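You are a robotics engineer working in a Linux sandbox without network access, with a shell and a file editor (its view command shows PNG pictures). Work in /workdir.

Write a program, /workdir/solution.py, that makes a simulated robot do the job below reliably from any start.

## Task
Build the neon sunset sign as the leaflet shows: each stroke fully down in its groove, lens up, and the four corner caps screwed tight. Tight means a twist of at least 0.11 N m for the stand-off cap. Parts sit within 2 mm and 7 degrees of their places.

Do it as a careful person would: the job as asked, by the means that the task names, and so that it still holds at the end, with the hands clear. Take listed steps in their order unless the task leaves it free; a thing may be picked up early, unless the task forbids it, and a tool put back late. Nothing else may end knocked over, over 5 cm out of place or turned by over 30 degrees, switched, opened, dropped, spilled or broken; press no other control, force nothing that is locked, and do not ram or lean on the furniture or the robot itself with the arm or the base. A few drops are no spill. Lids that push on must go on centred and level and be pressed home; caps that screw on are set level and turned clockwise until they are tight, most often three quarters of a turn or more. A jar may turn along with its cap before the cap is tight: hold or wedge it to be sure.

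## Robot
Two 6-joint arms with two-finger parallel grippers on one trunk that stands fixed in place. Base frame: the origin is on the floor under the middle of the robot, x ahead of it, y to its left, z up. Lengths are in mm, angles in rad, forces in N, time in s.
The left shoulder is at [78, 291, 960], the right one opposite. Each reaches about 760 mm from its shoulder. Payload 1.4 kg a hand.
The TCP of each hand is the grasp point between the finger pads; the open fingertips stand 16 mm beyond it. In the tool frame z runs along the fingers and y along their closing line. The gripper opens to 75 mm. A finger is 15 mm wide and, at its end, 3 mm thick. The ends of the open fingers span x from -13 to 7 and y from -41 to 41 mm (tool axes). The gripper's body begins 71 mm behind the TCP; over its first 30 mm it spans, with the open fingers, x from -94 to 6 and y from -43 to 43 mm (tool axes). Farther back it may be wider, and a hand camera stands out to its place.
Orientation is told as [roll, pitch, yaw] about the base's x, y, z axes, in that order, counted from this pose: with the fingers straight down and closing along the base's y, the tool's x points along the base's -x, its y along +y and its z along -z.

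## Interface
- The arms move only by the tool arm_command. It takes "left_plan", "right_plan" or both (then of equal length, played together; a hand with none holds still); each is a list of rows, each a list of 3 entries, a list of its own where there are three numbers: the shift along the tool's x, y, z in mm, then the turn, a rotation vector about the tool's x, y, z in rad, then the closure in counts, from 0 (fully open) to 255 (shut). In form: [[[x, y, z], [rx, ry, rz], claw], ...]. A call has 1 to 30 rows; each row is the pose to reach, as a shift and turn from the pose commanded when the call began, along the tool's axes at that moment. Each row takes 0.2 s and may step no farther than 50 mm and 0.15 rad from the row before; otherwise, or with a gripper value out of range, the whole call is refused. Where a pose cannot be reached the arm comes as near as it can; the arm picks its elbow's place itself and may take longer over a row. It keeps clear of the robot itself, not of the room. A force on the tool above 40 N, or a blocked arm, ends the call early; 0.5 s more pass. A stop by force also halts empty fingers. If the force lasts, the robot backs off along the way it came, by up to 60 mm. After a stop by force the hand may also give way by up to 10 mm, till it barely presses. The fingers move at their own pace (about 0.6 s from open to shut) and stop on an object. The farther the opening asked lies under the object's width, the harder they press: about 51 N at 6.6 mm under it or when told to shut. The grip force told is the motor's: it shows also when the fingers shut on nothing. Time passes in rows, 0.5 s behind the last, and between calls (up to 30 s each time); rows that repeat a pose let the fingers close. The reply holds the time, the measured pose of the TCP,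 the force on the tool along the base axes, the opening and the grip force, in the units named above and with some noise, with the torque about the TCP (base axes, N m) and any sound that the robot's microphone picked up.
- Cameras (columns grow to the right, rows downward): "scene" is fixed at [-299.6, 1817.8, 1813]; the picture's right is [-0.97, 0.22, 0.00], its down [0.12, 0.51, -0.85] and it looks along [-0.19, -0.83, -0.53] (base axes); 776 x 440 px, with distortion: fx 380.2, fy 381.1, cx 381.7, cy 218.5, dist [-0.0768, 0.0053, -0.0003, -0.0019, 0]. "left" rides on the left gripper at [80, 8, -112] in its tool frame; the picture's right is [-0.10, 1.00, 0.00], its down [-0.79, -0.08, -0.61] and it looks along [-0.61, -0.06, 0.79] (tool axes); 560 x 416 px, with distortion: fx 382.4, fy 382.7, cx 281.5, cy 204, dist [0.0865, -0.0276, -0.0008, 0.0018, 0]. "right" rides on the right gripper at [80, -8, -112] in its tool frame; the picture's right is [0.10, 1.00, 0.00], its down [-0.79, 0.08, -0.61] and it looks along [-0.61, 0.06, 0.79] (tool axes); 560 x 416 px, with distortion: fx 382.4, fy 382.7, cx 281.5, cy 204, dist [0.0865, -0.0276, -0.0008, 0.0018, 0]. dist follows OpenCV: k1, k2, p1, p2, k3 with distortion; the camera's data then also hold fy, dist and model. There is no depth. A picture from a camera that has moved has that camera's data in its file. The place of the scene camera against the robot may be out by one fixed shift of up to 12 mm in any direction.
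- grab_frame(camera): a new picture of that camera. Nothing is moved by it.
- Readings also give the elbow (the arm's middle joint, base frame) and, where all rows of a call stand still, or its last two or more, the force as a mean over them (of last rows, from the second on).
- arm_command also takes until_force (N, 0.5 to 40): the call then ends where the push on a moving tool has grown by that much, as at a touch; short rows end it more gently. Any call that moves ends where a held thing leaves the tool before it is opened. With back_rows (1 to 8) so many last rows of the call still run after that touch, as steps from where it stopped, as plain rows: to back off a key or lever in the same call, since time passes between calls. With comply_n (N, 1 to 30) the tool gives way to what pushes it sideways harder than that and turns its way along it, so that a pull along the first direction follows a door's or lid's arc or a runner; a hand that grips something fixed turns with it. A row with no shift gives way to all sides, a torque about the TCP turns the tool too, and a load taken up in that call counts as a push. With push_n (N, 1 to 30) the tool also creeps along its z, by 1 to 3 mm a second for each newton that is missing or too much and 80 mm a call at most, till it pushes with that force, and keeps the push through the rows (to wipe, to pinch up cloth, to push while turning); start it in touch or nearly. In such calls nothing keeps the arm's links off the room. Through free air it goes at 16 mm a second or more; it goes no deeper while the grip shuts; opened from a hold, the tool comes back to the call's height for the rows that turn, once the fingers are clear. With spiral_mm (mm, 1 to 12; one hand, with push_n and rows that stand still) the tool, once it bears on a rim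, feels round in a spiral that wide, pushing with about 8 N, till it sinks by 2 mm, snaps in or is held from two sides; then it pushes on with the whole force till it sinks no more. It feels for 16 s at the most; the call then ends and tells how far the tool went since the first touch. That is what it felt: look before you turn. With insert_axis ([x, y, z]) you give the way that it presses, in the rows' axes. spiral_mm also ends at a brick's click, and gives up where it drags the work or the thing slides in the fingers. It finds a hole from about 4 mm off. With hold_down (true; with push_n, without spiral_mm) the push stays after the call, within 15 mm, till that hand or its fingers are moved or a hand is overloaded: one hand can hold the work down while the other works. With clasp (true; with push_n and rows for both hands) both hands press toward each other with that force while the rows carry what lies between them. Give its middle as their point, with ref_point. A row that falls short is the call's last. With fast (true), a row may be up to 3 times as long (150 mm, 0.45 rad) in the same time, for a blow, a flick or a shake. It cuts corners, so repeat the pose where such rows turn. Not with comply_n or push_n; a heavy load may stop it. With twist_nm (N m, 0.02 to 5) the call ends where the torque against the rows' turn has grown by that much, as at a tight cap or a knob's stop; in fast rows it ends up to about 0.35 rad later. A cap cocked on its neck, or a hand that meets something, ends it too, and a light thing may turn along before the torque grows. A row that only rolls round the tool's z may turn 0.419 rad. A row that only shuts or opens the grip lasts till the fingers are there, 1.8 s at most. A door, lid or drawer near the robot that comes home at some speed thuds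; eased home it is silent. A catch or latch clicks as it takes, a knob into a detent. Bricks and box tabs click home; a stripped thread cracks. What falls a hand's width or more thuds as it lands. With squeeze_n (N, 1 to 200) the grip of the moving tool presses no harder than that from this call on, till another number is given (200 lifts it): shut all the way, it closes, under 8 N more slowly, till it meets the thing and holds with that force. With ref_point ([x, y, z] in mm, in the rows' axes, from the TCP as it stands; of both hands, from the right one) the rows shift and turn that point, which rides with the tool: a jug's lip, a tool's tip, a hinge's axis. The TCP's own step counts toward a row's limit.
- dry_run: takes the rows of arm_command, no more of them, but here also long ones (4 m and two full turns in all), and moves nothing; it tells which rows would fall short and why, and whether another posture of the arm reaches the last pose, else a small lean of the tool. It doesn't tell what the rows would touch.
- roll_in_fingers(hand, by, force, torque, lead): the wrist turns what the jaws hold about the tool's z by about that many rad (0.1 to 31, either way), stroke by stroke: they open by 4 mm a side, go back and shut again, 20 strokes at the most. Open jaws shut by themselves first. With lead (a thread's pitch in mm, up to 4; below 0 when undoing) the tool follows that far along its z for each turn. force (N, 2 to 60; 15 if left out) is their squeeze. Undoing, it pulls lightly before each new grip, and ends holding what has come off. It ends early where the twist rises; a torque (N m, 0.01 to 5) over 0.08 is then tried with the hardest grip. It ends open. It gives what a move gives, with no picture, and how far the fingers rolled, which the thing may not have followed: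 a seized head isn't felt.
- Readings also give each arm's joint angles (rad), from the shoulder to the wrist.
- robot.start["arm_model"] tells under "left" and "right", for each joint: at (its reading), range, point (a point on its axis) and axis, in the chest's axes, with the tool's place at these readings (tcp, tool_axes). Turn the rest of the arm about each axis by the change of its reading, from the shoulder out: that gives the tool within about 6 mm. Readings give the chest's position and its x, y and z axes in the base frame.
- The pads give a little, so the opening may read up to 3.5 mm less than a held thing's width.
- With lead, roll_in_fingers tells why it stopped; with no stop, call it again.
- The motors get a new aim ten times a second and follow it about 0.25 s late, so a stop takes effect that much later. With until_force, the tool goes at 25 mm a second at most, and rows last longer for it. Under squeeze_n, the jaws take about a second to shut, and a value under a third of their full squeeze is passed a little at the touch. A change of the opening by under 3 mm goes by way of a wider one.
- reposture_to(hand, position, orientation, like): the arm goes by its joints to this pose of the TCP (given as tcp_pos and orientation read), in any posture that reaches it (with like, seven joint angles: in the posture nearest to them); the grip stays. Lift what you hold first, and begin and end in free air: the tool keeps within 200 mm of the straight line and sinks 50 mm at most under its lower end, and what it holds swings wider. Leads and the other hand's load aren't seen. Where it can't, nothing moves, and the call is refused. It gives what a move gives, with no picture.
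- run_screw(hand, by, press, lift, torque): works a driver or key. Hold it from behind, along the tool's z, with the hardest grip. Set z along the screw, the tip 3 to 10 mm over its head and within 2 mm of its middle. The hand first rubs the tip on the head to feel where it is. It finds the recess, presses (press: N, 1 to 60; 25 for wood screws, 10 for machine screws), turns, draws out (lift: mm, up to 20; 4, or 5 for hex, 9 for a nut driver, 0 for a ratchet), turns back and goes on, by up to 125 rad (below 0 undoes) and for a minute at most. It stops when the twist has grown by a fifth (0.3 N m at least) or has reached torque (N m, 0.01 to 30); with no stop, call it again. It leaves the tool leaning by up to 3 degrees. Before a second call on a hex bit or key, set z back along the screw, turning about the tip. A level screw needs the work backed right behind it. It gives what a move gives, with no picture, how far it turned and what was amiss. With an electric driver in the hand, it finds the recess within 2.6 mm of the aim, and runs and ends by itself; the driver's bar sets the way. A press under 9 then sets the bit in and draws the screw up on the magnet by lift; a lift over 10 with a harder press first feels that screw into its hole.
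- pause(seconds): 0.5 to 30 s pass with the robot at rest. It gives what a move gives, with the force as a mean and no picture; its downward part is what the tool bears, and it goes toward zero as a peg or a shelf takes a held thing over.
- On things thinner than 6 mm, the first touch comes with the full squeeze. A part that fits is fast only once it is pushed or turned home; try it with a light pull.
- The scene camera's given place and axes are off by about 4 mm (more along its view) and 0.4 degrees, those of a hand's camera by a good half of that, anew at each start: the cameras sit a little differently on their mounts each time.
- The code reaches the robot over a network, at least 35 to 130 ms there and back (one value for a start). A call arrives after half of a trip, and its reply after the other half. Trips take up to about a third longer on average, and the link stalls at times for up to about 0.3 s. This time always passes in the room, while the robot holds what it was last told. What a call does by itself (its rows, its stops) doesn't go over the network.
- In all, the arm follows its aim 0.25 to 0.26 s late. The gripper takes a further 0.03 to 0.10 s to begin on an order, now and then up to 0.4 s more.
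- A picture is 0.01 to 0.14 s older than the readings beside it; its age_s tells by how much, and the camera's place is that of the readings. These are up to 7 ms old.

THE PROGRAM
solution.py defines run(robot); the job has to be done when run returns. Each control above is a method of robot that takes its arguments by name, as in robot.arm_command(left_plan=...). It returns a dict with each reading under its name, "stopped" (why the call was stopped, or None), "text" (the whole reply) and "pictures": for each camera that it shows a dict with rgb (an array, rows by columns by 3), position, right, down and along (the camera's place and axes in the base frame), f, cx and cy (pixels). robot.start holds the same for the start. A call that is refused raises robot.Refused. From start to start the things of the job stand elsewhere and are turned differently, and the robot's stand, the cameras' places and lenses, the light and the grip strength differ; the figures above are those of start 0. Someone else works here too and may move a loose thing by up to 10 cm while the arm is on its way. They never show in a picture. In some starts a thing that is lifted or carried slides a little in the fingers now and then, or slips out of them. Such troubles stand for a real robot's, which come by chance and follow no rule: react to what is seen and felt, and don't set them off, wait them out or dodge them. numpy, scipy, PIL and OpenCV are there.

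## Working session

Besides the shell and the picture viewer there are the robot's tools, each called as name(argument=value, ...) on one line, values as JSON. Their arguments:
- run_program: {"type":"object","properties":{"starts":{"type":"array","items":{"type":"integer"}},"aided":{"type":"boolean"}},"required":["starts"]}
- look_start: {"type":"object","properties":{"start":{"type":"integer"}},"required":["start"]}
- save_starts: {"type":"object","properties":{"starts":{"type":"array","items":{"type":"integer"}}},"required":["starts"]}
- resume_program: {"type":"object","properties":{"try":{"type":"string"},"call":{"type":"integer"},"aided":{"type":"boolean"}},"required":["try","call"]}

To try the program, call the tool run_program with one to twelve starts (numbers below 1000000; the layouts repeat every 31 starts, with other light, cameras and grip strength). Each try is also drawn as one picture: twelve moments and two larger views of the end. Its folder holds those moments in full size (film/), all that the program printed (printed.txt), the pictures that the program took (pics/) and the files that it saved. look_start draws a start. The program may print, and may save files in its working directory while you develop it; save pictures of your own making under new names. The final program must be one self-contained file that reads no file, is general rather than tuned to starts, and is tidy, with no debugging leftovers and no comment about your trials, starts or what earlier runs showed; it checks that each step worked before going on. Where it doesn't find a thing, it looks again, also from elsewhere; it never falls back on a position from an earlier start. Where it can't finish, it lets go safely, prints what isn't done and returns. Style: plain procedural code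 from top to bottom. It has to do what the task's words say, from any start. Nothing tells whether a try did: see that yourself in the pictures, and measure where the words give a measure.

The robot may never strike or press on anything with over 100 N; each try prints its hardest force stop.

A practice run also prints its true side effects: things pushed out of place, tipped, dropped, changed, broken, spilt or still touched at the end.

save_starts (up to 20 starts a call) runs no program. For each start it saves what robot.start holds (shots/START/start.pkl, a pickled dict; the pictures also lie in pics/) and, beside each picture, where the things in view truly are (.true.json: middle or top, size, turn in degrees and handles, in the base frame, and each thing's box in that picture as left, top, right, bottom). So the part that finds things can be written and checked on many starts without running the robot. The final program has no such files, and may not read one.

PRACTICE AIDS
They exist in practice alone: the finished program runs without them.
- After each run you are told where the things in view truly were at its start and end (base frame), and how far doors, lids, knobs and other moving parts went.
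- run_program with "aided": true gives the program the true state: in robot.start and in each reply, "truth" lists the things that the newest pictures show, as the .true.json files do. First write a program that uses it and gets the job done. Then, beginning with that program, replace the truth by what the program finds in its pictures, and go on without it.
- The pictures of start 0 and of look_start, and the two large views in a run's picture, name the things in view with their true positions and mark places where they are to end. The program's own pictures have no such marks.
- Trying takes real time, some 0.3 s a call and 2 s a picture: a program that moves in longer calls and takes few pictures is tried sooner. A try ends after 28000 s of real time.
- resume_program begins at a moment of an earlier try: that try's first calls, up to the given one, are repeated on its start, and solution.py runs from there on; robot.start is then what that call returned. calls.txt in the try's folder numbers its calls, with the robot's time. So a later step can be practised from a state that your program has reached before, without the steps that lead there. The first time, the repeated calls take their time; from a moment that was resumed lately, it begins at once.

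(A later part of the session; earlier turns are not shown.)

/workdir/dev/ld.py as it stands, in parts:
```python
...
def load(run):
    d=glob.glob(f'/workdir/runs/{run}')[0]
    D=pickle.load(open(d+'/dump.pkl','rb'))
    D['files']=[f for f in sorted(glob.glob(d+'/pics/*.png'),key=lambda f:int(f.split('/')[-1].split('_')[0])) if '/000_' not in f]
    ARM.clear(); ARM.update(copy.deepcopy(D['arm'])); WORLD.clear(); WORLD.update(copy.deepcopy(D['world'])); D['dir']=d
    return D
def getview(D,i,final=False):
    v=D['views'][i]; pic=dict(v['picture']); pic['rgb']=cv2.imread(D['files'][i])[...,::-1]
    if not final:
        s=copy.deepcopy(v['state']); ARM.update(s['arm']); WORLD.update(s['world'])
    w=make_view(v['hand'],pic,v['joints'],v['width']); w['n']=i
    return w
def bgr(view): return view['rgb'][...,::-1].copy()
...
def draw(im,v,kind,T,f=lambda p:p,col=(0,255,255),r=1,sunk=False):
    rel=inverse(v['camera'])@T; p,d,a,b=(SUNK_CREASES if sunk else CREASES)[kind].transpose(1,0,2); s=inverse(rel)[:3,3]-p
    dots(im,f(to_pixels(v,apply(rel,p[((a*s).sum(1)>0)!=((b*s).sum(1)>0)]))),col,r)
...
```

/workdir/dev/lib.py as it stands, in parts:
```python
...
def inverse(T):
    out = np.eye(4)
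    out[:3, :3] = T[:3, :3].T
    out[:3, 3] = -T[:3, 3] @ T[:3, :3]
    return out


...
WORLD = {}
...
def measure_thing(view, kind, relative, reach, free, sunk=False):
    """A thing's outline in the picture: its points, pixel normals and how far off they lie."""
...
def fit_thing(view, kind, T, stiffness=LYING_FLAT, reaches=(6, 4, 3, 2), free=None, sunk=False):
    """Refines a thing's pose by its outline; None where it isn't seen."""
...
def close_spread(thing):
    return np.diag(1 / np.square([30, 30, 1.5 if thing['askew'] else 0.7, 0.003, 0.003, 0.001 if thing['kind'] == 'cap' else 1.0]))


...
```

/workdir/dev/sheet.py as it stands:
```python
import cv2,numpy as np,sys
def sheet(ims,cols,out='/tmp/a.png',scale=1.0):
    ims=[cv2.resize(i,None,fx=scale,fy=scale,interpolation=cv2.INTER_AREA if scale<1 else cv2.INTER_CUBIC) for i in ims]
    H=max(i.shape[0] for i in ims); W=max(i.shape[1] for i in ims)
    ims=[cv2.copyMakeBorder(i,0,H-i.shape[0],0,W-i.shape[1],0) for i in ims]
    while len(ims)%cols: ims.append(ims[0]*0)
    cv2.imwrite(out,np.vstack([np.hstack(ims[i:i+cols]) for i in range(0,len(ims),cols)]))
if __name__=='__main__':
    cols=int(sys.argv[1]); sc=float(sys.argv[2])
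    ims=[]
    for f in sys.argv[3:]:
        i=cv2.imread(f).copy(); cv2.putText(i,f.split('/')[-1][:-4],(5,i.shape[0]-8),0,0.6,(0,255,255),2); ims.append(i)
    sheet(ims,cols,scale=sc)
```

```bash
cd /workdir/dev; cat src/p3_parts.py src/dbg.py ld.py
```

```text
# ---------------------------------------------------------------- colours

COLOUR_OF = {'sun': 'orange', 'ray': 'yellow', 'hull': 'red', 'mainsail': 'white', 'jib': 'pink',
             'long wave': 'blue', 'short wave': 'green', 'gull': 'white', 'cap': 'white',
             'fallen ray': 'yellow', 'fallen cap': 'white'}

# Each colour's log ratios of red to green and of green to blue, less those of the table's wood.
HUES = [('wood', 0, 0), ('wood', 0.05, 0.1), ('yellow', 0.02, 0.65), ('yellow', 0.07, 1.3),
        ('orange', 0.45, 0.45), ('orange', 0.62, 0.85), ('red', 0.85, -0.2), ('red', 1.1, -0.08),
        ('pink', 0.45, -0.58), ('pink', 0.62, -0.58), ('blue', -0.62, -0.74), ('blue', -0.82, -0.82),
        ('green', -0.85, 0.06), ('green', -1.08, 0.18), ('white', -0.16, -0.26),
        ('other', -0.27, -0.62), ('other', -1.3, -0.4)]
COLOURS = sorted({name for name, *_ in HUES})


def hue_table():
    a, b = np.meshgrid(np.arange(-100, 101) / 50, np.arange(-100, 101) / 50, indexing='ij')
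    nearest = np.argmin([np.hypot(a - hue_a, b - hue_b) for _, hue_a, hue_b in HUES], 0)
    return np.array([COLOURS.index(name) for name, *_ in HUES], np.uint8)[nearest]


HUE_TABLE = hue_table()


def log_ratios(image):
    logs = np.log(image + 2)
    return logs[..., 0] - logs[..., 1], logs[..., 1] - logs[..., 2]


def learn_wood(hand, rgb):
    """Takes the table's colour, as this hand's camera shows it, from a picture with enough of it."""
    image = cv2.blur(rgb.astype(np.float32), (3, 3))
    a, b = log_ratios(image)
    wood = (image[..., 1] > 70) & (a > 0.05) & (a < 0.35) & (b > 0.2) & (b < 0.55)
    if wood.mean() > 0.2:
        ARM[hand]['wood'] = np.median(image[wood], 0)


def colour_mask(view, colour):
    if 'colours' not in view:
        wood = ARM[view['hand']]['wood']
        a, b = (np.clip(np.rint((ratio - own) * 50), -100, 100).astype(int) + 100
                for ratio, own in zip(log_ratios(view['smooth']), log_ratios(wood)))
        bright = view['smooth'].max(2) > 0.3 * wood.max()
        view['colours'] = np.where(bright, HUE_TABLE[a, b], COLOURS.index('other'))
    return np.uint8(view['colours'] == COLOURS.index(colour))


# ---------------------------------------------------------------- outlines

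def stroke_creases(mesh):
    """Points on a stroke's mesh edges, their directions, and the normals of the faces beside them."""
    around = np.roll(mesh, -1, 1) - mesh
    along = np.diff(mesh, axis=0)
    faces = unit(np.cross(around[:-1], along))
    creases = [np.dstack([mesh[:-1] + along / 2, unit(along), faces, np.roll(faces, 1, 1)]).reshape(-1, 12)]
    for end, outward in ((0, -unit(along[0].mean(0))), (-1, unit(along[-1].mean(0)))):
        for corner, edge, face in zip(mesh[end], around[end], faces[end]):
            count = max(1, round(norm(edge) / 1.6))
            creases += [np.r_[corner + edge * (k + 0.5) / count, unit(edge), face, outward] for k in range(count)]
    return np.vstack(creases).reshape(-1, 4, 3)


def cap_creases():
    """The rim of a cap's bright top, in the form of a stroke's creases."""
    angles = np.linspace(0, 2 * math.pi, 40, endpoint=False)
    out = np.c_[np.cos(angles), np.sin(angles), np.zeros(40)]
    up = np.tile([0, 0, 1.0], (40, 1))
    return np.stack([CAP_TOP_RADIUS * out + CAP_HEIGHT * up, np.cross(up, out),
                     up + 0.01 * out, 0.01 * out - up], 1)


CREASES = {kind: stroke_creases(MESHES[kind]) for kind in [*LINES, 'fallen ray']}
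CREASES['cap'] = cap_creases()
SUNK_CREASES = {kind: stroke_creases(stroke_mesh(kind, SUNK_PROFILE)) for kind in LINES}


def silhouette(view, kind, T, margin=0):
    """The pixels that a thing covers at the pose T."""
    mask = np.zeros(view['free'].shape, np.uint8)
    points = apply(inverse(view['camera']) @ T, MESHES[kind])
    pixels = to_pixels(view, points)
    if points[..., 2].min() > 20 and at_pixels(view['free'], pixels).any():
        for near, far in zip(pixels, pixels[1:]):
            fill_hull(mask, np.vstack([near, far]))
    return cv2.dilate(mask, np.ones((2 * margin + 1,) * 2, np.uint8)) if margin else mask


def measure_thing(view, kind, relative, reach, free, sunk=False):
    """A thing's outline in the picture: its points, pixel normals and how far off they lie."""
    points, directions, one, other = (SUNK_CREASES if sunk else CREASES)[kind].transpose(1, 0, 2)
    sight = inverse(relative)[:3, 3] - points
    pixels = to_pixels(view, apply(relative, points))
    seen = (((one * sight).sum(1) > 0) != ((other * sight).sum(1) > 0)) & at_pixels(free, pixels)
    if seen.sum() < 8:
        return None
    points, pixels, outward = points[seen], pixels[seen], unit(one + other)[seen]
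    tangents = to_pixels(view, apply(relative, points + 0.5 * directions[seen])) - pixels
    normals = unit(tangents[:, ::-1] * [1, -1])
    normals *= np.sign(((to_pixels(view, apply(relative, points + 0.5 * outward)) - pixels) * normals).sum(1))[:, None]
    offsets = np.arange(-reach - 3, reach + 3.01, 0.5)
    places = pixels[:, None] + normals[:, None] * offsets[:, None]
    profile = sample(view['smooth'], places)
    own = sample(colour_mask(view, COLOUR_OF[kind]).astype(np.float32), places)
    change, inside = profile[:, 5:-3] - profile[:, 3:-5], unit(profile[:, :-8])
    # A change of shade counts for less than a change of hue.
    shade = (change * inside).sum(2) * (0.2 if COLOUR_OF[kind] == 'white' else 0.9) ** 0.5
    strength = np.sqrt(np.maximum((change ** 2).sum(2) - shade ** 2, 0))
    if kind == 'cap':
        bluish = profile[..., 2] - 0.4 * profile[..., 0]
        strength = np.maximum(bluish[:, 3:-5] - bluish[:, 5:-3], 0) * (0.1 + own[:, :-8])
    else:
        strength *= cv2.blur(np.clip(own[:, :-8] - own[:, 8:], 0, 1), (3, 1))
    off, strength = peaks(strength, offsets[4:-4], reach)
    found = (strength > 3) & at_pixels(free, pixels + normals * off[:, None])
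    return points[found], normals[found], off[found], seen.sum()


def stiffness_about(T, frame, spread):
    """How firmly the pose T is believed in, from its spread along and about another frame's axes."""
    relative = inverse(frame) @ T
    carry = np.zeros((6, 6))
    carry[:3, :3] = carry[3:, 3:] = relative[:3, :3]
    carry[:3, 3:] = np.cross(np.eye(3), relative[:3, 3]) @ relative[:3, :3]
    return carry.T @ np.diag(1 / np.square(spread)) @ carry


LYING_FLAT = np.diag(1 / np.square([30, 30, 0.05, 0.002, 0.002, 1.0]))


def fit_thing(view, kind, T, stiffness=LYING_FLAT, reaches=(6, 4, 3, 2), free=None, sunk=False):
    """Refines a thing's pose by its outline; None where it isn't seen."""
    free = view['free'] if free is None else free
    relative, moved = inverse(view['camera']) @ T, np.zeros(6)
    for reach in reaches:
        edges = measure_thing(view, kind, relative, reach, free, sunk)
        if edges is None or len(edges[0]) < 8:
            return None
        points, normals, off, tried = edges
        jacobian = edge_jacobian(view, relative, points, normals)
        step, information = robust_step(jacobian, -off, reach / 3, stiffness, stiffness @ moved)
        relative, moved = relative @ pose(step[:3], step[3:]), moved + step
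    misses = np.minimum(np.abs(jacobian @ step - off), 1.5)
    hits = int((misses < 1.0).sum())
    return {'kind': kind, 'pose': view['camera'] @ relative, 'hits': hits, 'share': hits / tried,
            'miss': (misses.sum() + 1.5 * (tried - len(misses))) / tried}


KNURL = apply(FALLS['cap'], round_mesh(CAP_RADIUS, CAP_HEIGHT, 48))


def shining(view, kind, T):
    """The pixels in which a polished cap mirrors the room and not the table."""
    mask = np.zeros(view['free'].shape, np.uint8)
    if kind == 'cap':
        fill_hull(mask, project(view, apply(T, CREASES['cap'][:, 0])))
        return mask
    rings, sight = apply(T, KNURL), unit(T[:3, 3] - view['camera'][:3, 3])
    normals, pixels = unit(rings[0] - rings[0].mean(0)), project(view, rings)
    for k in np.nonzero((normals @ sight < 0) & (sight[2] - 2 * (normals @ sight) * normals[:, 2] > -0.12))[0]:
        fill_hull(mask, pixels[:, [k - 1, k, (k + 1) % len(normals)]].reshape(-1, 2))
    return mask


def overlap(view, kind, T):
    """How well a thing's silhouette and the patch of its colour agree, and how much of it is in sight."""
    free, whole = view['free'], (shining if kind.endswith('cap') else silhouette)(view, kind, T)
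    own = colour_mask(view, COLOUR_OF[kind]) & free
    near = own & cv2.dilate(whole, np.ones((13, 13), np.uint8))
    return ((whole & own).sum() / max(((whole & free) | near).sum(), 1), (whole & free).sum() / max(whole.sum(), 1))


def ray_fit(view, kind, T, stiffness=LYING_FLAT, yaws=(0, math.pi)):
    """The best fit of an upright or a fallen ray about the pose T, or None."""
    fits = filter(None, [fit_thing(view, kind, T @ flat_pose(0, aside, 0, yaw), stiffness, (10, 7, 5, 3, 2))
                         for aside in (-5, 0, 5) for yaw in yaws])
    return min(fits, key=lambda fit: fit['miss'], default=None)


def shine_near(view, T, height):
    """The points, at this height over the pose T, of the largest grey patch near it; or None."""
    grey = cv2.morphologyEx(colour_mask(view, 'white') & view['free'], cv2.MORPH_OPEN, np.ones((3, 3), np.uint8))
    count, labels = cv2.connectedComponents(grey)
    found = [on_level(view, np.argwhere(labels == label)[:, ::-1], T[2, 3] + height) for label in range(1, count)]
    return max((points for points in found if norm(points.mean(0)[:2] - T[:2, 3]) < 24), key=len, default=None)


def roundness(points):
    """The share of a patch's points that lie within a circle of its size."""
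    flat = points[:, :2] - points[:, :2].mean(0)
    return (norm(flat) < 2 * np.linalg.det(np.cov(flat.T)) ** 0.25).mean()


def lying_cap_fit(view, T):
    """The best fit of a cap that lies on its side near the pose T, turned from it by under a right angle; or None."""
    points, fits = shine_near(view, T, 1.8 * CAP_RADIUS), []
    for yaw in yaw_of(T) + np.radians(np.arange(-87, 88, 6)) if points is not None else ():
        guess = flat_pose(*points.mean(0)[:2], T[2, 3], yaw)
        shown = np.argwhere(shining(view, 'fallen cap', guess))[:, ::-1]
        if len(shown):
            guess = shifted(guess, points.mean(0) - on_level(view, shown, points[0, 2]).mean(0))
            fits.append({'kind': 'fallen cap', 'pose': guess, 'share': overlap(view, 'fallen cap', guess)[0]})
    return max((fit for fit in fits if fit['share'] > 0.5), key=lambda fit: fit['share'], default=None)


# ---------------------------------------------------------------- finding loose things

CELL = 1.5


def flat_guesses(view, kind, middle, level):
    """The likeliest upright poses of a stroke whose colour shows round this place."""
    run = np.arange(-66, 67) * CELL
    x, y = np.meshgrid(middle[0] + run, middle[1] + run)
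    pixels = project(view, np.dstack([x, y, np.full_like(x, level + 8)]))
    votes = at_pixels(view['free'], pixels) * (2.0 * at_pixels(colour_mask(view, COLOUR_OF[kind]), pixels) - 1)
    eye = view['camera'][:3, 3]
    parallax = (middle[:2] - eye[:2]) / (eye[2] - level - 8)
    half = min(52, int((norm(MESHES[kind][..., :2]).max() + 8 * norm(parallax)) / CELL) + 3)
    guesses = []
    for yaw in np.radians(np.arange(0, 180 if kind in REVERSIBLE else 360, 8)):
        line = apply(pose(turn=(0, 0, yaw)), MESHES[kind][:, 5])[:, :2]
        template = np.zeros((2 * half + 1,) * 2, np.float32)
        cv2.polylines(template, [np.int32(((line + parallax * z) / CELL + half) * 8) for z in (-6, -2, 1, 4)],
                      False, 1, 4, shift=3)
        _, score, _, (col, row) = cv2.minMaxLoc(cv2.matchTemplate(np.float32(votes), template, cv2.TM_CCORR))
        guesses.append((score / template.sum(), score, x[0, col + half], y[row + half, 0], yaw))
    guesses.sort(key=lambda guess: -guess[1])
    best = guesses[:1] + [guess for guess in guesses if abs(wrap(guess[4] - guesses[0][4])) > 0.3][:1]
    return [flat_pose(x, y, level, yaw) for share, _, x, y, yaw in best if share > 0.2]


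def patches(view, colour, level):
    """The middles and lengths, on a level, of the patches of a colour that are of a part's size."""
    mask = cv2.morphologyEx(colour_mask(view, colour) & view['free'], cv2.MORPH_OPEN, np.ones((3, 3), np.uint8))
    count, labels, stats, _ = cv2.connectedComponentsWithStats(mask)
    found = []
    for label in np.nonzero(stats[1:, cv2.CC_STAT_AREA] >= 30)[0] + 1:
        points = on_level(view, np.argwhere(labels == label)[::3, ::-1], level + 8)
        middle, length = points.mean(0), np.ptp(points, axis=0).max()
        sight = middle - view['camera'][:3, 3]
        if 8 < length < 150 and norm(sight) < 600 and norm(sight[:2]) < -1.7 * sight[2]:
            found.append((middle, length))
    return found


def find_things(view, kinds, level=TABLE_Z, where=lambda place: True):
    """The things of these kinds that stand upright on a level in this view."""
    found = []
    for colour in sorted({COLOUR_OF[kind] for kind in kinds}):
        for middle, length in patches(view, colour, level):
            fits = []
            for kind in kinds:
                if COLOUR_OF[kind] != colour or not where(middle) or kind.endswith('cap') and length > 40:
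                    continue
                if kind == 'cap':
                    top = on_level(view, project(view, middle), level + CAP_HEIGHT)[0]
                    fits.append(fit_thing(view, kind, flat_pose(top[0], top[1], level, 0)))
                elif kind == 'fallen cap':
                    top = on_level(view, project(view, middle), level + 1.8 * CAP_RADIUS)[0]
                    fits.append(lying_cap_fit(view, flat_pose(top[0], top[1], level, 0)))
                elif kind == 'fallen ray':
                    fits += [ray_fit(view, kind, guess) for guess in flat_guesses(view, 'ray', middle, level)]
                else:
                    fits += [fit_thing(view, kind, guess) for guess in flat_guesses(view, kind, middle, level)]
            fits = [fit for fit in fits if fit and where(fit['pose'][:3, 3] + [0, 0, 8])]
            for fit in fits:
                fit['match'], fit['sight'] = overlap(view, fit['kind'], fit['pose'])
                fit['score'] = fit['match'] * fit['share'] * fit['sight'] ** 0.3
            best = max(fits, key=lambda fit: fit['score'], default=None)
            if best and best['score'] > 0.25:
                found.append(best)
    return found

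import pickle, time, copy  #DBG
VIEWS = []  #DBG
TRACE = []  #DBG
def log(*a):  #DBG
    line = ' '.join(str(x) for x in ['[%.0f c%d v%d]' % (WORLD.get('time', 0), WORLD.get('calls', 0), len(VIEWS) - 1)] + [np.round(x, 2).tolist() if isinstance(x, (np.ndarray, float, np.floating)) else x for x in a])  #DBG
    open('log.txt', 'a').write(line + '\n')  #DBG
def trace(tag, reply, plans):  #DBG
    TRACE.append((tag, {k: v for k, v in reply.items() if k not in ('pictures', 'truth')}, {h: ARM[h]['aim'].copy() for h in HANDS}))  #DBG
    WORLD['calls'] = WORLD.get('calls', 0) + 1  #DBG
    extra = [l for l in reply['text'].split('\n') if l and not l.startswith(('left_', 'right_', 'chest', 't:', 'stops so far')) and 'joints allow' not in l]  #DBG
    if extra: log('TEXT', *extra)  #DBG
def snapshot():  #DBG
    return copy.deepcopy(dict(arm={h: dict(ARM[h], held=ARM[h]['held'] and dict(ARM[h]['held'], view=None)) for h in HANDS}, world={k: v for k, v in WORLD.items() if k not in ('robot', 'table', 'unseen', 'fixtures', 'misses', 'reply', 'truth', 'views')}))  #DBG
def keep_view(view, picture):  #DBG
    WORLD['calls'] = WORLD.get('calls', 0) + 1  #DBG
    view['n'] = len(VIEWS)  #DBG
    s = snapshot()  #DBG
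    for h in HANDS: s['arm'][h]['sights'] = [0] * len(s['arm'][h]['sights'])  #DBG
    VIEWS.append(dict(hand=view['hand'], joints=view['joints'], width=view['width'], picture={k: v for k, v in picture.items() if k != 'rgb'}, state=s, truth=WORLD.get('truth')))  #DBG
def dump():  #DBG
    pickle.dump(dict(views=VIEWS, trace=TRACE, arm={h: dict(ARM[h], held=None) for h in HANDS}, world={k: v for k, v in WORLD.items() if k not in ('robot', 'views')}), open('dump.pkl', 'wb'))  #DBG
def off_seat(T, groove, board=None):  #DBG
    d = inverse((WORLD['board'] if board is None else board) @ seat_of(groove)) @ T  #DBG
    if d[0, 0] < 0: d = pose(turn=(0, 0, math.pi)) @ d  #DBG
    return np.r_[d[:3, 3], np.degrees(turn_of(d))]  #DBG
def true_near(place):  #DBG
    things = [t for t in WORLD.get('truth') or [] if 'board' not in t['name']]  #DBG
    t = min(things, key=lambda t: norm(np.array(t['centre']) - place), default=None)  #DBG
    return t and (t['name'], t['centre'], t.get('yaw'), t.get('tilt'), t.get('foot_top_z'))  #DBG
def true_board():  #DBG
    return [(t['centre'][:2], t['yaw']) for t in WORLD.get('truth') or [] if 'board' in t['name']]  #DBG
import lib,glob,pickle,cv2,numpy as np,json,re,copy
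from lib import *
from sheet import sheet
np.set_printoptions(linewidth=200,suppress=True)
lib.log=lambda *a: print(*[np.round(x, 2).tolist() if isinstance(x, (np.ndarray, float, np.floating)) else x for x in a])
def load(run):
    d=glob.glob(f'/workdir/runs/{run}')[0]
    D=pickle.load(open(d+'/dump.pkl','rb'))
    D['files']=[f for f in sorted(glob.glob(d+'/pics/*.png'),key=lambda f:int(f.split('/')[-1].split('_')[0])) if '/000_' not in f]
    ARM.clear(); ARM.update(copy.deepcopy(D['arm'])); WORLD.clear(); WORLD.update(copy.deepcopy(D['world'])); D['dir']=d
    return D
def getview(D,i,final=False):
    v=D['views'][i]; pic=dict(v['picture']); pic['rgb']=cv2.imread(D['files'][i])[...,::-1]
    if not final:
        s=copy.deepcopy(v['state']); ARM.update(s['arm']); WORLD.update(s['world'])
    w=make_view(v['hand'],pic,v['joints'],v['width']); w['n']=i
    return w
def bgr(view): return view['rgb'][...,::-1].copy()
def crop(view,c,r,z,gamma=1.0):
    M=np.array([[z,0,-z*(c[0]-r[0])],[0,z,-z*(c[1]-r[1])]],float)
    im=cv2.warpAffine(bgr(view),M,(int(2*r[0]*z),int(2*r[1]*z)),flags=cv2.INTER_CUBIC)
    im=(255*(im/255.)**gamma).astype(np.uint8)
    return im,lambda p:(np.asarray(p)-np.array(c)+r)*z
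def dots(im,P,col=(0,255,255),r=1):
    for p in np.reshape(P,(-1,2)):
        if abs(p).max()<5000: cv2.circle(im,(int(p[0]*8),int(p[1]*8)),int(r*8),col,-1,cv2.LINE_AA,3)
def draw(im,v,kind,T,f=lambda p:p,col=(0,255,255),r=1,sunk=False):
    rel=inverse(v['camera'])@T; p,d,a,b=(SUNK_CREASES if sunk else CREASES)[kind].transpose(1,0,2); s=inverse(rel)[:3,3]-p
    dots(im,f(to_pixels(v,apply(rel,p[((a*s).sum(1)>0)!=((b*s).sum(1)>0)]))),col,r)
KN={'neon sun':'sun','neon ray':'ray','neon hull':'hull','neon mainsail':'mainsail','neon jib':'jib','long neon wave':'long wave','short neon wave':'short wave','neon gull':'gull','stand-off cap':'cap'}
def truth(s):
    th={}
    for c in ['scene','left','right']:
        for t in json.load(open(f'/workdir/shots/{int(s)%31}/pics/000_{c}.true.json'))['things']: th[(t['name'],tuple(t['centre']))]=t
    return list(th.values())
def show(D,idx,cols=4,scale=0.85,zoom=None):
    ims=[]
    for i in idx:
        im=cv2.imread(D['files'][i])
        if zoom: im=cv2.resize(im[max(0,150-zoom*3//4):150+zoom*3//4,280-zoom:280+zoom],None,fx=280/zoom,fy=280/zoom,interpolation=cv2.INTER_CUBIC)
        cv2.putText(im,'v%d'%i,(5,im.shape[0]-8),0,0.7,(0,255,255),2); ims.append(im)
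    sheet(ims,cols,scale=scale)
```

```bash
cd /workdir/dev; cat src/p7_e_cap.py | head -170; ls ../runs | tail -15; grep -n "PLAN long wave" -A3 ../runs/029_start37/log.txt | cut -c1-220 | sed -n 1,60p
```

```text
# ---------------------------------------------------------------- screwing a cap on

TIGHT_TWIST = 0.17
# Where a cap comes down on its stud, along the tool's heading and across it, and the sizes of a rub's steps.
CAP_TAPS = [(0, 0, 0), (-2.5, 0, 0), (2.5, 0, 0), (0, 2.5, 0), (0, -2.5, 0)]
RUB = (0.4, 0.6, 0.8, 1, 1, 1, 1, 1, 1, 0.85, 0.7, 0.55, 0.4, 0.2, 0)


def press_on(hand, stud, heading):
    """Sets the held cap down on a stud and rubs it round there; True if the stud went into it."""
    held = ARM[hand]['held']

    def goal(place):
        return flat_pose(*stud_place(stud) + place, heading - heading_of(inverse(held['grip'])))

    def cap_place():
        return held_pose(hand)[:3, 3] - stud_place(stud)

    def step(place, force=(0, 0, 0)):
        return pushing(hand, goal(place) @ inverse(held['grip']), stud_place(stud) + place, force, lag)

    def sinks_at(spot):
        drive(hand, [step((*spot, STUD_HEIGHT + 3 - 4 * share), (0, 0, -2 * share ** 2)) for share in (0.3, 0.6, 0.85, 1)])
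        log('  C tap', cap_place())  #DBG
        middle, top = spot, max(cap_place()[2], STUD_HEIGHT - 1)
        # A cap that bears on the stud drifts off as it is rubbed round; each rub makes up for the last one's drift.
        for force in (1.6, 2.2, 2.8):
            if cap_place()[2] < top - 2.2 or norm(cap_place()[:2]) > 9:
                break
            drive(hand, [step((*middle, top - 1), (force * size * math.cos(turn), force * size * math.sin(turn), -2))
                         for size, turn in zip(RUB, np.arange(len(RUB)) * math.pi / 3)])
            log('  C rub', middle, cap_place())  #DBG
            middle = middle + np.clip(spot - cap_place()[:2], -5, 5)
        return cap_place()[2] < top - 2.2

    ahead = pose(turn=(0, 0, heading))
    for _ in range(2):
        view = hover(hand, lambda: goal(apply(ahead, (8, 0, STUD_HEIGHT + 13))))
        if not view:
            return False
        see_stud(view, stud)
        lag = lag_of(hand)
        for spot in apply(ahead, CAP_TAPS)[:, :2]:
            drive(hand, [step((*spot, STUD_HEIGHT + height)) for height in (10, 7, 5, 4, 3.3, 3)])
            log('  C near', spot, cap_place())  #DBG
            lag = lag_of(hand)
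            if sinks_at(spot):
                x, y, _ = cap_place()
                drive(hand, [step((x, y, 3), (*force, -3)) for force in ((1.5, 0), (0, 1.5), (-1.5, 0), (0, -1.5), (0, 0))])
                log('  C final', cap_place())  #DBG
                if 1.0 < cap_place()[2] < STUD_HEIGHT - 2.8 and norm(cap_place()[:2]) < 6:
                    return holding(hand)
                break
            drive(hand, [step((*spot, STUD_HEIGHT + height)) for height in (0, 3, 7)])
        log('NOT ON')  #DBG
        unload(hand)
    return False


def cap_pixels(view, stud):
    return silhouette(view, 'cap', pose(stud_place(stud) + [0, 0, 3]), 6)


def see_cap(view, stud, height):
    """Shifts the board's place so that a stud's cap is where it shows; False if it doesn't show."""
    T = pose(stud_place(stud) + [0, 0, height])
    for aside in ((0, 0, 0), (9, 0, 0), (-9, 0, 0), (0, 9, 0), (0, -9, 0)):
        fit = fit_thing(view, 'cap', shifted(T, aside), LYING_FLAT, (12, 8, 5, 3, 2))
        if fit and fit['share'] > 0.5:
            log('  cap', (fit['pose'] - T)[:3, 3], fit['share'], true_near(stud_place(stud)), true_board())  #DBG
            WORLD['board'] = shifted(WORLD['board'], (fit['pose'] - T)[:3, 3] * [1, 1, 0])
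            return True
    return False


def tighten(stud, way):
    """Turns a cap until two strokes running have met the twist of a tight one: whether they did, and the angle."""
    hand, first, last = way['hand'], way['middle'] + way['sweep'] / 2, way['middle'] - way['sweep'] / 2
    log('TURNING', stud, hand, np.degrees([way['tilt'], way['sweep']]), way['cost'])  #DBG

    def hold(heading):
        return turning_hold(stud, heading, way['tilt'])

    def heading():
        return way['middle'] + wrap(heading_of(tool(hand)) - way['middle'])

    def arc_to(end, step):
        return [hold(angle) for angle in np.linspace(heading(), end, math.ceil(abs(end - heading()) / step) + 2)[1:]]

    total, stops, misses, place = 0.0, 0, 0, stud_place(stud)
    view = hover(hand, lambda: raised(hold(first), 27), claw_for(CAP_OPENING + 4))
    while stops < 2 and total < 12 * math.pi and misses < 6:
        if view and not see_cap(view, stud, 4 - min(total / 5, 5)):
            see_board(view, stud_place(stud), cap_pixels(view, stud))
        anchor(hand)
        settle(hand, hold(first), 2.5, 2.2, 0.1, 3)
        set_grip(hand, 0, squeeze_n=35)
        start, gripped = heading(), ARM[hand]['width'] > 2 * CAP_RADIUS - 5
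        ran = gripped and drive(hand, arc_to(last, 0.13), twist_nm=TIGHT_TWIST)
        angle, gripped = start - heading(), ARM[hand]['width'] > 2 * CAP_RADIUS - 5
        met, strayed = gripped and 'torque' in ARM[hand]['stop'], norm(miss_of(hand, hold(heading()))[0]) > 5
        log('TURN', ran, math.degrees(angle), math.degrees(total), miss_of(hand, hold(heading()))[0], ARM[hand]['width'], WORLD['reply'][hand + '_grasp_force'])  #DBG
        total, stops = total + max(angle, 0.2), 0 if not met else stops + 1 if angle < 0.6 else 1
        set_grip(hand, CAP_OPENING)
        if not (met or ran and gripped):
            misses += 1
            rise(hand, 25)
            view = hover(hand, lambda: raised(hold(first), 27))
        elif stops < 2:
            drive(hand, arc_to(first, 0.28), fast=True)
            view = look(hand) if met or strayed or not view else None
    rise(hand, 38)
    if norm(stud_place(stud) - place) > 8:
        locate_board(hand)
    return stops == 2, total


def cap_height(hand, stud):
    """How high a cap's foot stands over the board; None if no cap is seen on the stud."""
    def views():
        yield look(hand)
        yield from close_views(hand, pose(stud_place(stud)), range(0, 360, 60))

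    for _, view in zip(range(4), views()):
        seen = see_board(view, stud_place(stud), cap_pixels(view, stud))
        fit = fit_thing(view, 'cap', pose(stud_place(stud) + [0, 0, 2.5]),
                        np.diag(1 / np.square([0.03, 0.03, 10, 0.001, 0.001, 0.001])), (8, 5, 3, 2))
        log('  cap height', seen, fit and (round(fit['pose'][2, 3] - stud_place(stud)[2], 1), round(fit['share'], 2)), true_near(stud_place(stud)))  #DBG
        if seen and fit and fit['share'] > 0.45:
            return fit['pose'][2, 3] - stud_place(stud)[2]
    return None


def build_cap(stud):
    def finish(hand, maps):
        return stud_costs(hand, stud, maps)

    for _ in range(4):
        hand = fetch('cap', finish)
        if hand is None:
            return
        way = turning_way([hand], stud, height_maps())
        if not (way and press_on(hand, stud, way['middle'])):
            if holding(hand):
                give_back(hand, finish)
            continue
        let_go(hand, RELEASE_ROOM + 3)
        if cap_height(hand, stud) is None and any(take_in(view, 'cap') for view in views_of(stud_place(stud), 240)):
            continue
        total = 0.0
        for _ in range(3):
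            way = turning_way(HANDS, stud, height_maps()) or way
            (tight, angle), height = tighten(stud, way), cap_height(way['hand'], stud)
            total += angle
            if tight and (total > 6 * math.pi or height is None or height < 1.6):
                WORLD['tight'].add(stud)
                break
        WORLD['capped'].add(stud)
        return
028_start50
028_start57
028_start74
029_start31
029_start32
029_start33
029_start34
029_start35
029_start37
029_start38
029_start40
029_start42
029_start43
029_start44
029_start57
363:[782 c442 v117] PLAN long wave ('left', 1.5, [460.0, 279.0, 740.0], 'tilt', 8, 'skew', 0, '')
364-[790 c445 v118]   refit long wave [0.13, -1.22, -0.03] 0.47 59 0.78 0.54
365-[790 c445 v118]   settle [-0.14, -1.6, -27.96] [-0.16, 0.07, 0.21] [-0.0, -0.0, -3.0]
366-[793 c446 v118]   settle [0.08, -1.21, -0.9] [-0.06, 0.16, 0.32] [-0.0, -2.0, -4.0]
--
386:[821 c462 v122] PLAN long wave ('left', 1.9, [349.0, 309.0, 740.0], 'tilt', 15, 'skew', 0, '')
387-[824 c464 v123]   refit long wave [0.8, 2.27, -0.04] 0.28 59 0.76 0.59
388-[824 c464 v123]   settle [0.31, 2.14, -27.31] [-0.25, 0.21, 0.32] [-0.0, -0.0, -2.0]
389-[827 c465 v123]   settle [0.52, 0.41, 1.34] [-0.13, -0.23, 0.21] [-0.0, 0.0, -1.0]
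--
410:[859 c483 v127] PLAN long wave ('right', 1.9, [539.0, -505.0, 740.0], 'tilt', 8, 'skew', 0, '')
411-[870 c486 v127]   calm [-0.11, 0.69, -0.56] 0.6
412-[871 c488 v128]   refit long wave [7.33, -2.59, -0.63] 0.12 72 0.89 0.52
413-[871 c488 v128]   settle [7.83, -3.89, -28.31] [-0.1, 0.03, -0.07] [1.0, -1.0, -3.0]
--
417:[876 c492 v129] PLAN long wave ('right', 2.6, [550.0, -509.0, 740.0], 'tilt', 0, 'skew', 0, '')
418-[881 c494 v129]   calm [-0.11, 0.07, -4.6] 0.59
419-[882 c496 v130]   refit long wave [-3.22, 1.05, 0.27] 0.27 66 0.87 0.51
420-[882 c496 v130]   settle [4.66, -3.5, -6.24] [-0.92, -2.46, -0.14] [7.0, -4.0, 18.0]
--
425:[890 c502 v131] PLAN long wave ('right', 2.2, [544.0, -505.0, 740.0], 'tilt', 8, 'skew', 0, '')
426-[895 c505 v132]   take_in long wave [('long wave', [552.0, -508.0, 740.0], 0.68)]
427:[895 c505 v132] PLAN long wave ('right', 2.6, [552.0, -508.0, 740.0], 'tilt', 15, 'skew', 0, '')
428-[902 c507 v132]   calm [0.2, 0.47, 0.9] 0.72
429-[904 c509 v133]   take_in long wave [('long wave', [545.0, -504.0, 740.0], 0.49)]
430:[904 c509 v133] PLAN long wave ('right', 2.2, [545.0, -504.0, 740.0], 'tilt', 8, 'skew', 0, '')
431-[911 c511 v133]   calm [-3.89, 2.27, -6.38] 0.47
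432-[913 c513 v134]   take_in long wave [('long wave', [552.0, -509.0, 740.0], 0.65)]
433:[913 c513 v134] PLAN long wave ('right', 2.6, [552.0, -509.0, 740.0], 'tilt', 15, 'skew', 0, '')
434-[921 c515 v134]   calm [-0.54, 0.51, -0.45] 0.69
435-[922 c517 v135]   take_in long wave [('long wave', [545.0, -505.0, 740.0], 0.5)]
436:[922 c517 v135] PLAN long wave ('right', 2.2, [545.0, -505.0, 740.0], 'tilt', 0, 'skew', 0, '')
437-[930 c519 v135]   calm [-5.51, 2.38, -7.76] 0.48
438-[931 c521 v136]   take_in long wave [('long wave', [552.0, -510.0, 740.0], 0.69)]
439:[931 c521 v136] PLAN long wave ('right', 2.6, [552.0, -510.0, 740.0], 'tilt', 15, 'skew', 0, '')
440-[939 c523 v136]   calm [-0.94, -0.21, -0.83] 0.69
441-[940 c525 v137]   take_in long wave [('long wave', [546.0, -503.0, 740.0], 0.52)]
442:[940 c525 v137] PLAN long wave ('right', 2.2, [546.0, -503.0, 740.0], 'tilt', 0, 'skew', 0, '')
443-[948 c528 v138]   take_in long wave [('long wave', [551.0, -510.0, 740.0], 0.72)]
444:[948 c528 v138] PLAN long wave ('right', 2.6, [551.0, -510.0, 740.0], 'tilt', 15, 'skew', 0, '')
445-[956 c531 v139]   take_in long wave [('long wave', [546.0, -503.0, 740.0], 0.44)]
446:[956 c531 v139] PLAN long wave ('right', 2.2, [546.0, -503.0, 740.0], 'tilt', 0, 'skew', 0, '')
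447-[964 c533 v139]   calm [-0.7, -1.43, 0.09] 0.48
448-[965 c535 v140]   take_in long wave [('long wave', [552.0, -510.0, 740.0], 0.67)]
449:[965 c535 v140] PLAN long wave ('right', 2.6, [552.0, -510.0, 740.0], 'tilt', 15, 'skew', 0, '')
450-[973 c537 v140]   calm [-2.68, 1.28, -0.87] 0.69
451-[974 c539 v141]   take_in long wave [('long wave', [546.0, -503.0, 740.0], 0.49)]
452:[974 c539 v141] PLAN long wave ('right', 2.2, [546.0, -503.0, 740.0], 'tilt', 0, 'skew', 0, '')
453-[982 c541 v141]   calm [-0.62, 0.35, -0.55] 0.45
454-[984 c543 v142]   take_in long wave [('long wave', [553.0, -510.0, 740.0], 0.76)]
455:[984 c543 v142] PLAN long wave ('right', 2.6, [553.0, -510.0, 740.0], 'tilt', 15, 'skew', 0, '')
456-[991 c546 v143]   take_in long wave [('long wave', [546.0, -504.0, 740.0], 0.55)]
457:[991 c546 v143] PLAN long wave ('right', 2.2, [546.0, -504.0, 740.0], 'tilt', 0, 'skew', 0, '')
458-[999 c549 v144]   take_in long wave [('long wave', [553.0, -510.0, 740.0], 0.76)]
459:[999 c549 v144] PLAN long wave ('right', 2.6, [553.0, -510.0, 740.0], 'tilt', 15, 'skew', 0, '')
460-[1007 c551 v144]   calm [0.4, 0.95, -0.1] 0.68
461-[1008 c553 v145]   take_in long wave [('long wave', [547.0, -503.0, 740.0], 0.47)]
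462-[1008 c553 v145] FAILED 11
```

```bash
cd /workdir/dev; cat > t.py <<'E'
from ld import *
D=load('029_start37')
ims=[]
for i in (129,131,132,133):
    v=getview(D,i)
    th=[t for t in WORLD['things'] if t['kind']=='long wave'][0]
    T=th['pose']
    rel=inverse(v['camera'])@T
    out=[]
    for reach in (4,6,10,14,20,28):
        e=measure_thing(v,'long wave',rel,reach,v['free'])
        out.append((reach,e and (len(e[0]),e[3],np.median(np.abs(e[2])).round(1) if len(e[2]) else None)))
    print(i,T[:3,3].round(1),v['joints'].round(2),out)
    f=fit_thing(v,'long wave',T,close_spread(th),(24,16,10,7,5,3,2))
    print('   ',f and ((f['pose']-T)[:3,3].round(1),f['share']))
    im=bgr(v); draw(im,v,'long wave',T); 
    im[v['free']==0]//=2
    ims.append(im)
sheet(ims,2,scale=0.9)
E
python3 t.py
```

```text
129 [ 546.3 -507.3  739.4] [-0.42  1.31  0.5   1.24  1.73  1.55] [(4, (0, np.int64(66), None)), (6, (4, np.int64(66), np.float64(6.6))), (10, (41, np.int64(66), np.float64(9.5))), (14, (59, np.int64(66), np.float64(10.5))), (20, (62, np.int64(66), np.float64(10.7))), (28, (62, np.int64(66), np.float64(10.8)))]
    (array([ 4. , -2.6, -0.7]), np.float64(0.6164383561643836))
131 [ 547.1 -508.1  740.3] [-0.5   1.2   0.73  1.13  1.59  1.74] [(4, (2, np.int64(65), np.float64(3.9))), (6, (5, np.int64(65), np.float64(5.1))), (10, (34, np.int64(65), np.float64(9.5))), (14, (60, np.int64(65), np.float64(10.6))), (20, (62, np.int64(65), np.float64(10.8))), (28, (62, np.int64(65), np.float64(10.8)))]
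    (array([-3.4,  2.6, -0.8]), np.float64(0.847457627118644))
132 [ 543.9 -505.3  740. ] [-0.42  1.27  0.48  1.3   1.73  1.56] [(4, (0, np.int64(80), None)), (6, (0, np.int64(80), None)), (10, (0, np.int64(80), None)), (14, (19, np.int64(80), np.float64(13.4))), (20, (61, np.int64(80), np.float64(16.2))), (28, (62, np.int64(80), np.float64(16.3)))]
    (array([ 7.7, -2.9, -0.6]), np.float64(0.8666666666666667))
133 [ 551.7 -507.9  740. ] [-0.44  1.17  0.72  1.06  1.38 -1.  ] [(4, (1, np.int64(72), np.float64(2.6))), (6, (1, np.int64(72), np.float64(2.6))), (10, (6, np.int64(72), np.float64(9.8))), (14, (19, np.int64(72), np.float64(13.6))), (20, (45, np.int64(72), np.float64(15.6))), (28, (46, np.int64(72), np.float64(15.8)))]
    (array([-6.6,  3.9, -0.1]), np.float64(0.6808510638297872))
```

View /tmp/a.png

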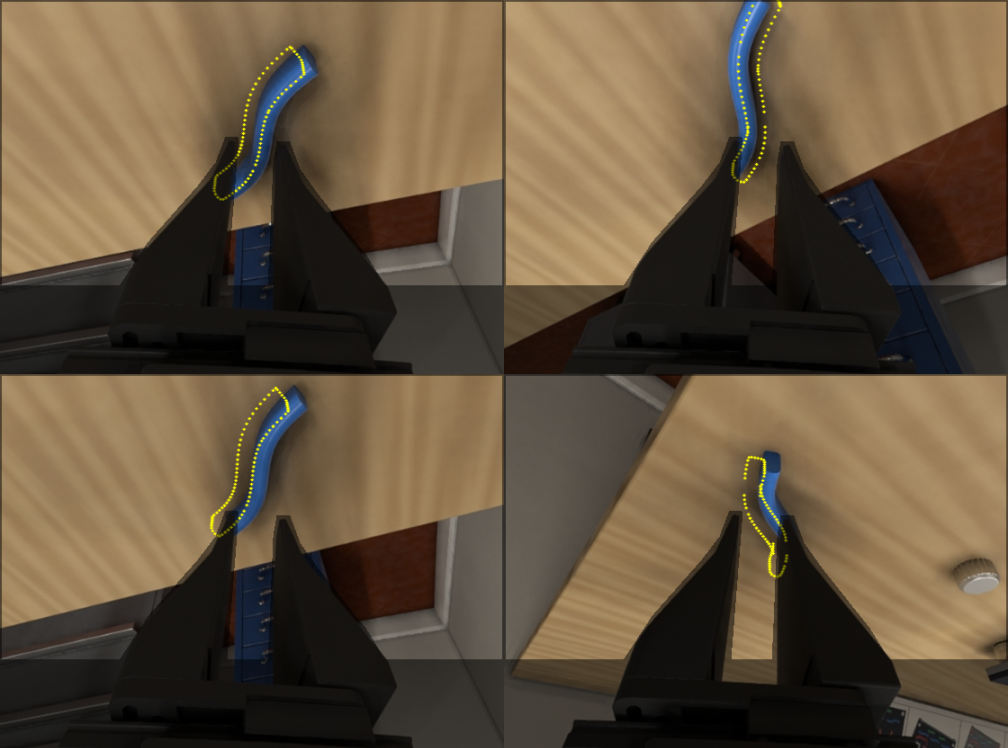

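```bash
cd /workdir/dev; cat tr.py; grep -n "STOPPED" ../runs/029_start33/log.txt | head -12; grep -n "def ease" -A14 src/p1_geom.py; grep -n "STRAIGHTEST_ELBOW\|JOINT_STIFFNESS =" src/p1_geom.py
```

```text
from ld import *
import sys
D=load(sys.argv[1]); hand=sys.argv[2]; spans=np.array(sys.argv[3:],float).reshape(-1,2)
for tag,r,aims in D['trace']:
    if any(t0<=r['t']<=t1 for t0,t1 in spans):
        T=pose(r[hand+'_tcp_pos']); T[:3,:3]=Rotation.from_euler('xyz',r[hand+'_orientation']).as_matrix()@FINGERS_DOWN
        q=backward(hand,T); qa=backward(hand,aims[hand])
        tp=apply(true_pose(hand,q),TIP); ta=apply(true_pose(hand,qa),TIP)
        print('%.0f'%r['t'],tag[:3],'q',np.round(q,2),'lag°',np.round(np.degrees(qa-q),1),'tip',tp.round(1),'aim-tip',(ta-tp).round(1),'F',np.round(r[hand+'_force']),'w',r[hand+'_width'],(r['stopped'] or '')[:20])
297:[614 c362 v100] STOPPED stopped in row 6 (right hand): the force on the tool passed its limit at 40 N (the readings are from after the stop); the commanded pose is now the measured one
302:[619 c368 v101] STOPPED stopped in row 2 (right hand): the force on the tool passed its limit at 40 N (the readings are from after the stop); the commanded pose is now the measured one
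314:[639 c383 v104] STOPPED stopped in row 7 (right hand): the force on the tool passed its limit at 40 N (the readings are from after the stop); the commanded pose is now the measured one
319:[643 c387 v105] STOPPED stopped in row 2 (right hand): the force on the tool passed its limit at 40 N (the readings are from after the stop); the commanded pose is now the measured one
321:[645 c389 v105] STOPPED stopped in row 4 (right hand): the force on the tool passed its limit at 40 N (the readings are from after the stop); the commanded pose is now the measured one
325:[648 c392 v106] STOPPED stopped in row 1 (right hand): the force on the tool passed its limit at 40 N (the readings are from after the stop); the commanded pose is now the measured one
334:[663 c403 v108] STOPPED stopped in row 7 (right hand): the force on the tool passed its limit at 40 N (the readings are from after the stop); the commanded pose is now the measured one
339:[668 c407 v109] STOPPED stopped in row 2 (right hand): the force on the tool passed its limit at 40 N (the readings are from after the stop); the commanded pose is now the measured one
347:[682 c417 v111] STOPPED stopped in row 7 (right hand): the force on the tool passed its limit at 40 N (the readings are from after the stop); the commanded pose is now the measured one
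352:[686 c421 v112] STOPPED stopped in row 2 (right hand): the force on the tool passed its limit at 40 N (the readings are from after the stop); the commanded pose is now the measured one
751:[1414 c828 v192] STOPPED stopped in row 3 (right hand): the torque grew by the amount asked; the commanded pose is now the measured one
757:[1422 c836 v193] STOPPED stopped in row 3 (right hand): the torque grew by the amount asked; the commanded pose is now the measured one
357:def ease(hand, T):
358-    """The room, in rad, that the joints have at the pose(s) T; below 0 it is out of reach."""
359-    joints = true_joints(hand, T)
360-    read = readings_of(hand, joints)
361-    room = np.minimum(read - JOINT_LOW, JOINT_HIGH - read).min(-1)
362-    elbow = np.minimum(read[..., 2], joints[..., 2])
363-    x, y, z, _ = np.moveaxis(forward(hand, read) @ HAND_CORNERS.T, -2, 0)
364-    gap = np.max([x - PLATE_FRONT, np.abs(y) - PLATE_HALF_WIDTH, z - PLATE_TOP - 12], 0).min(-1)
365-    return np.min([room - 0.05, (elbow - 0.42) / 2, (2.75 - elbow) / 2, (gap - 2) / 120], 0)
239:STRAIGHTEST_ELBOW = 0.41
240:JOINT_STIFFNESS = np.array([80.0, 80.0, 80.0, 10.0, 10.0, 10.0])
```

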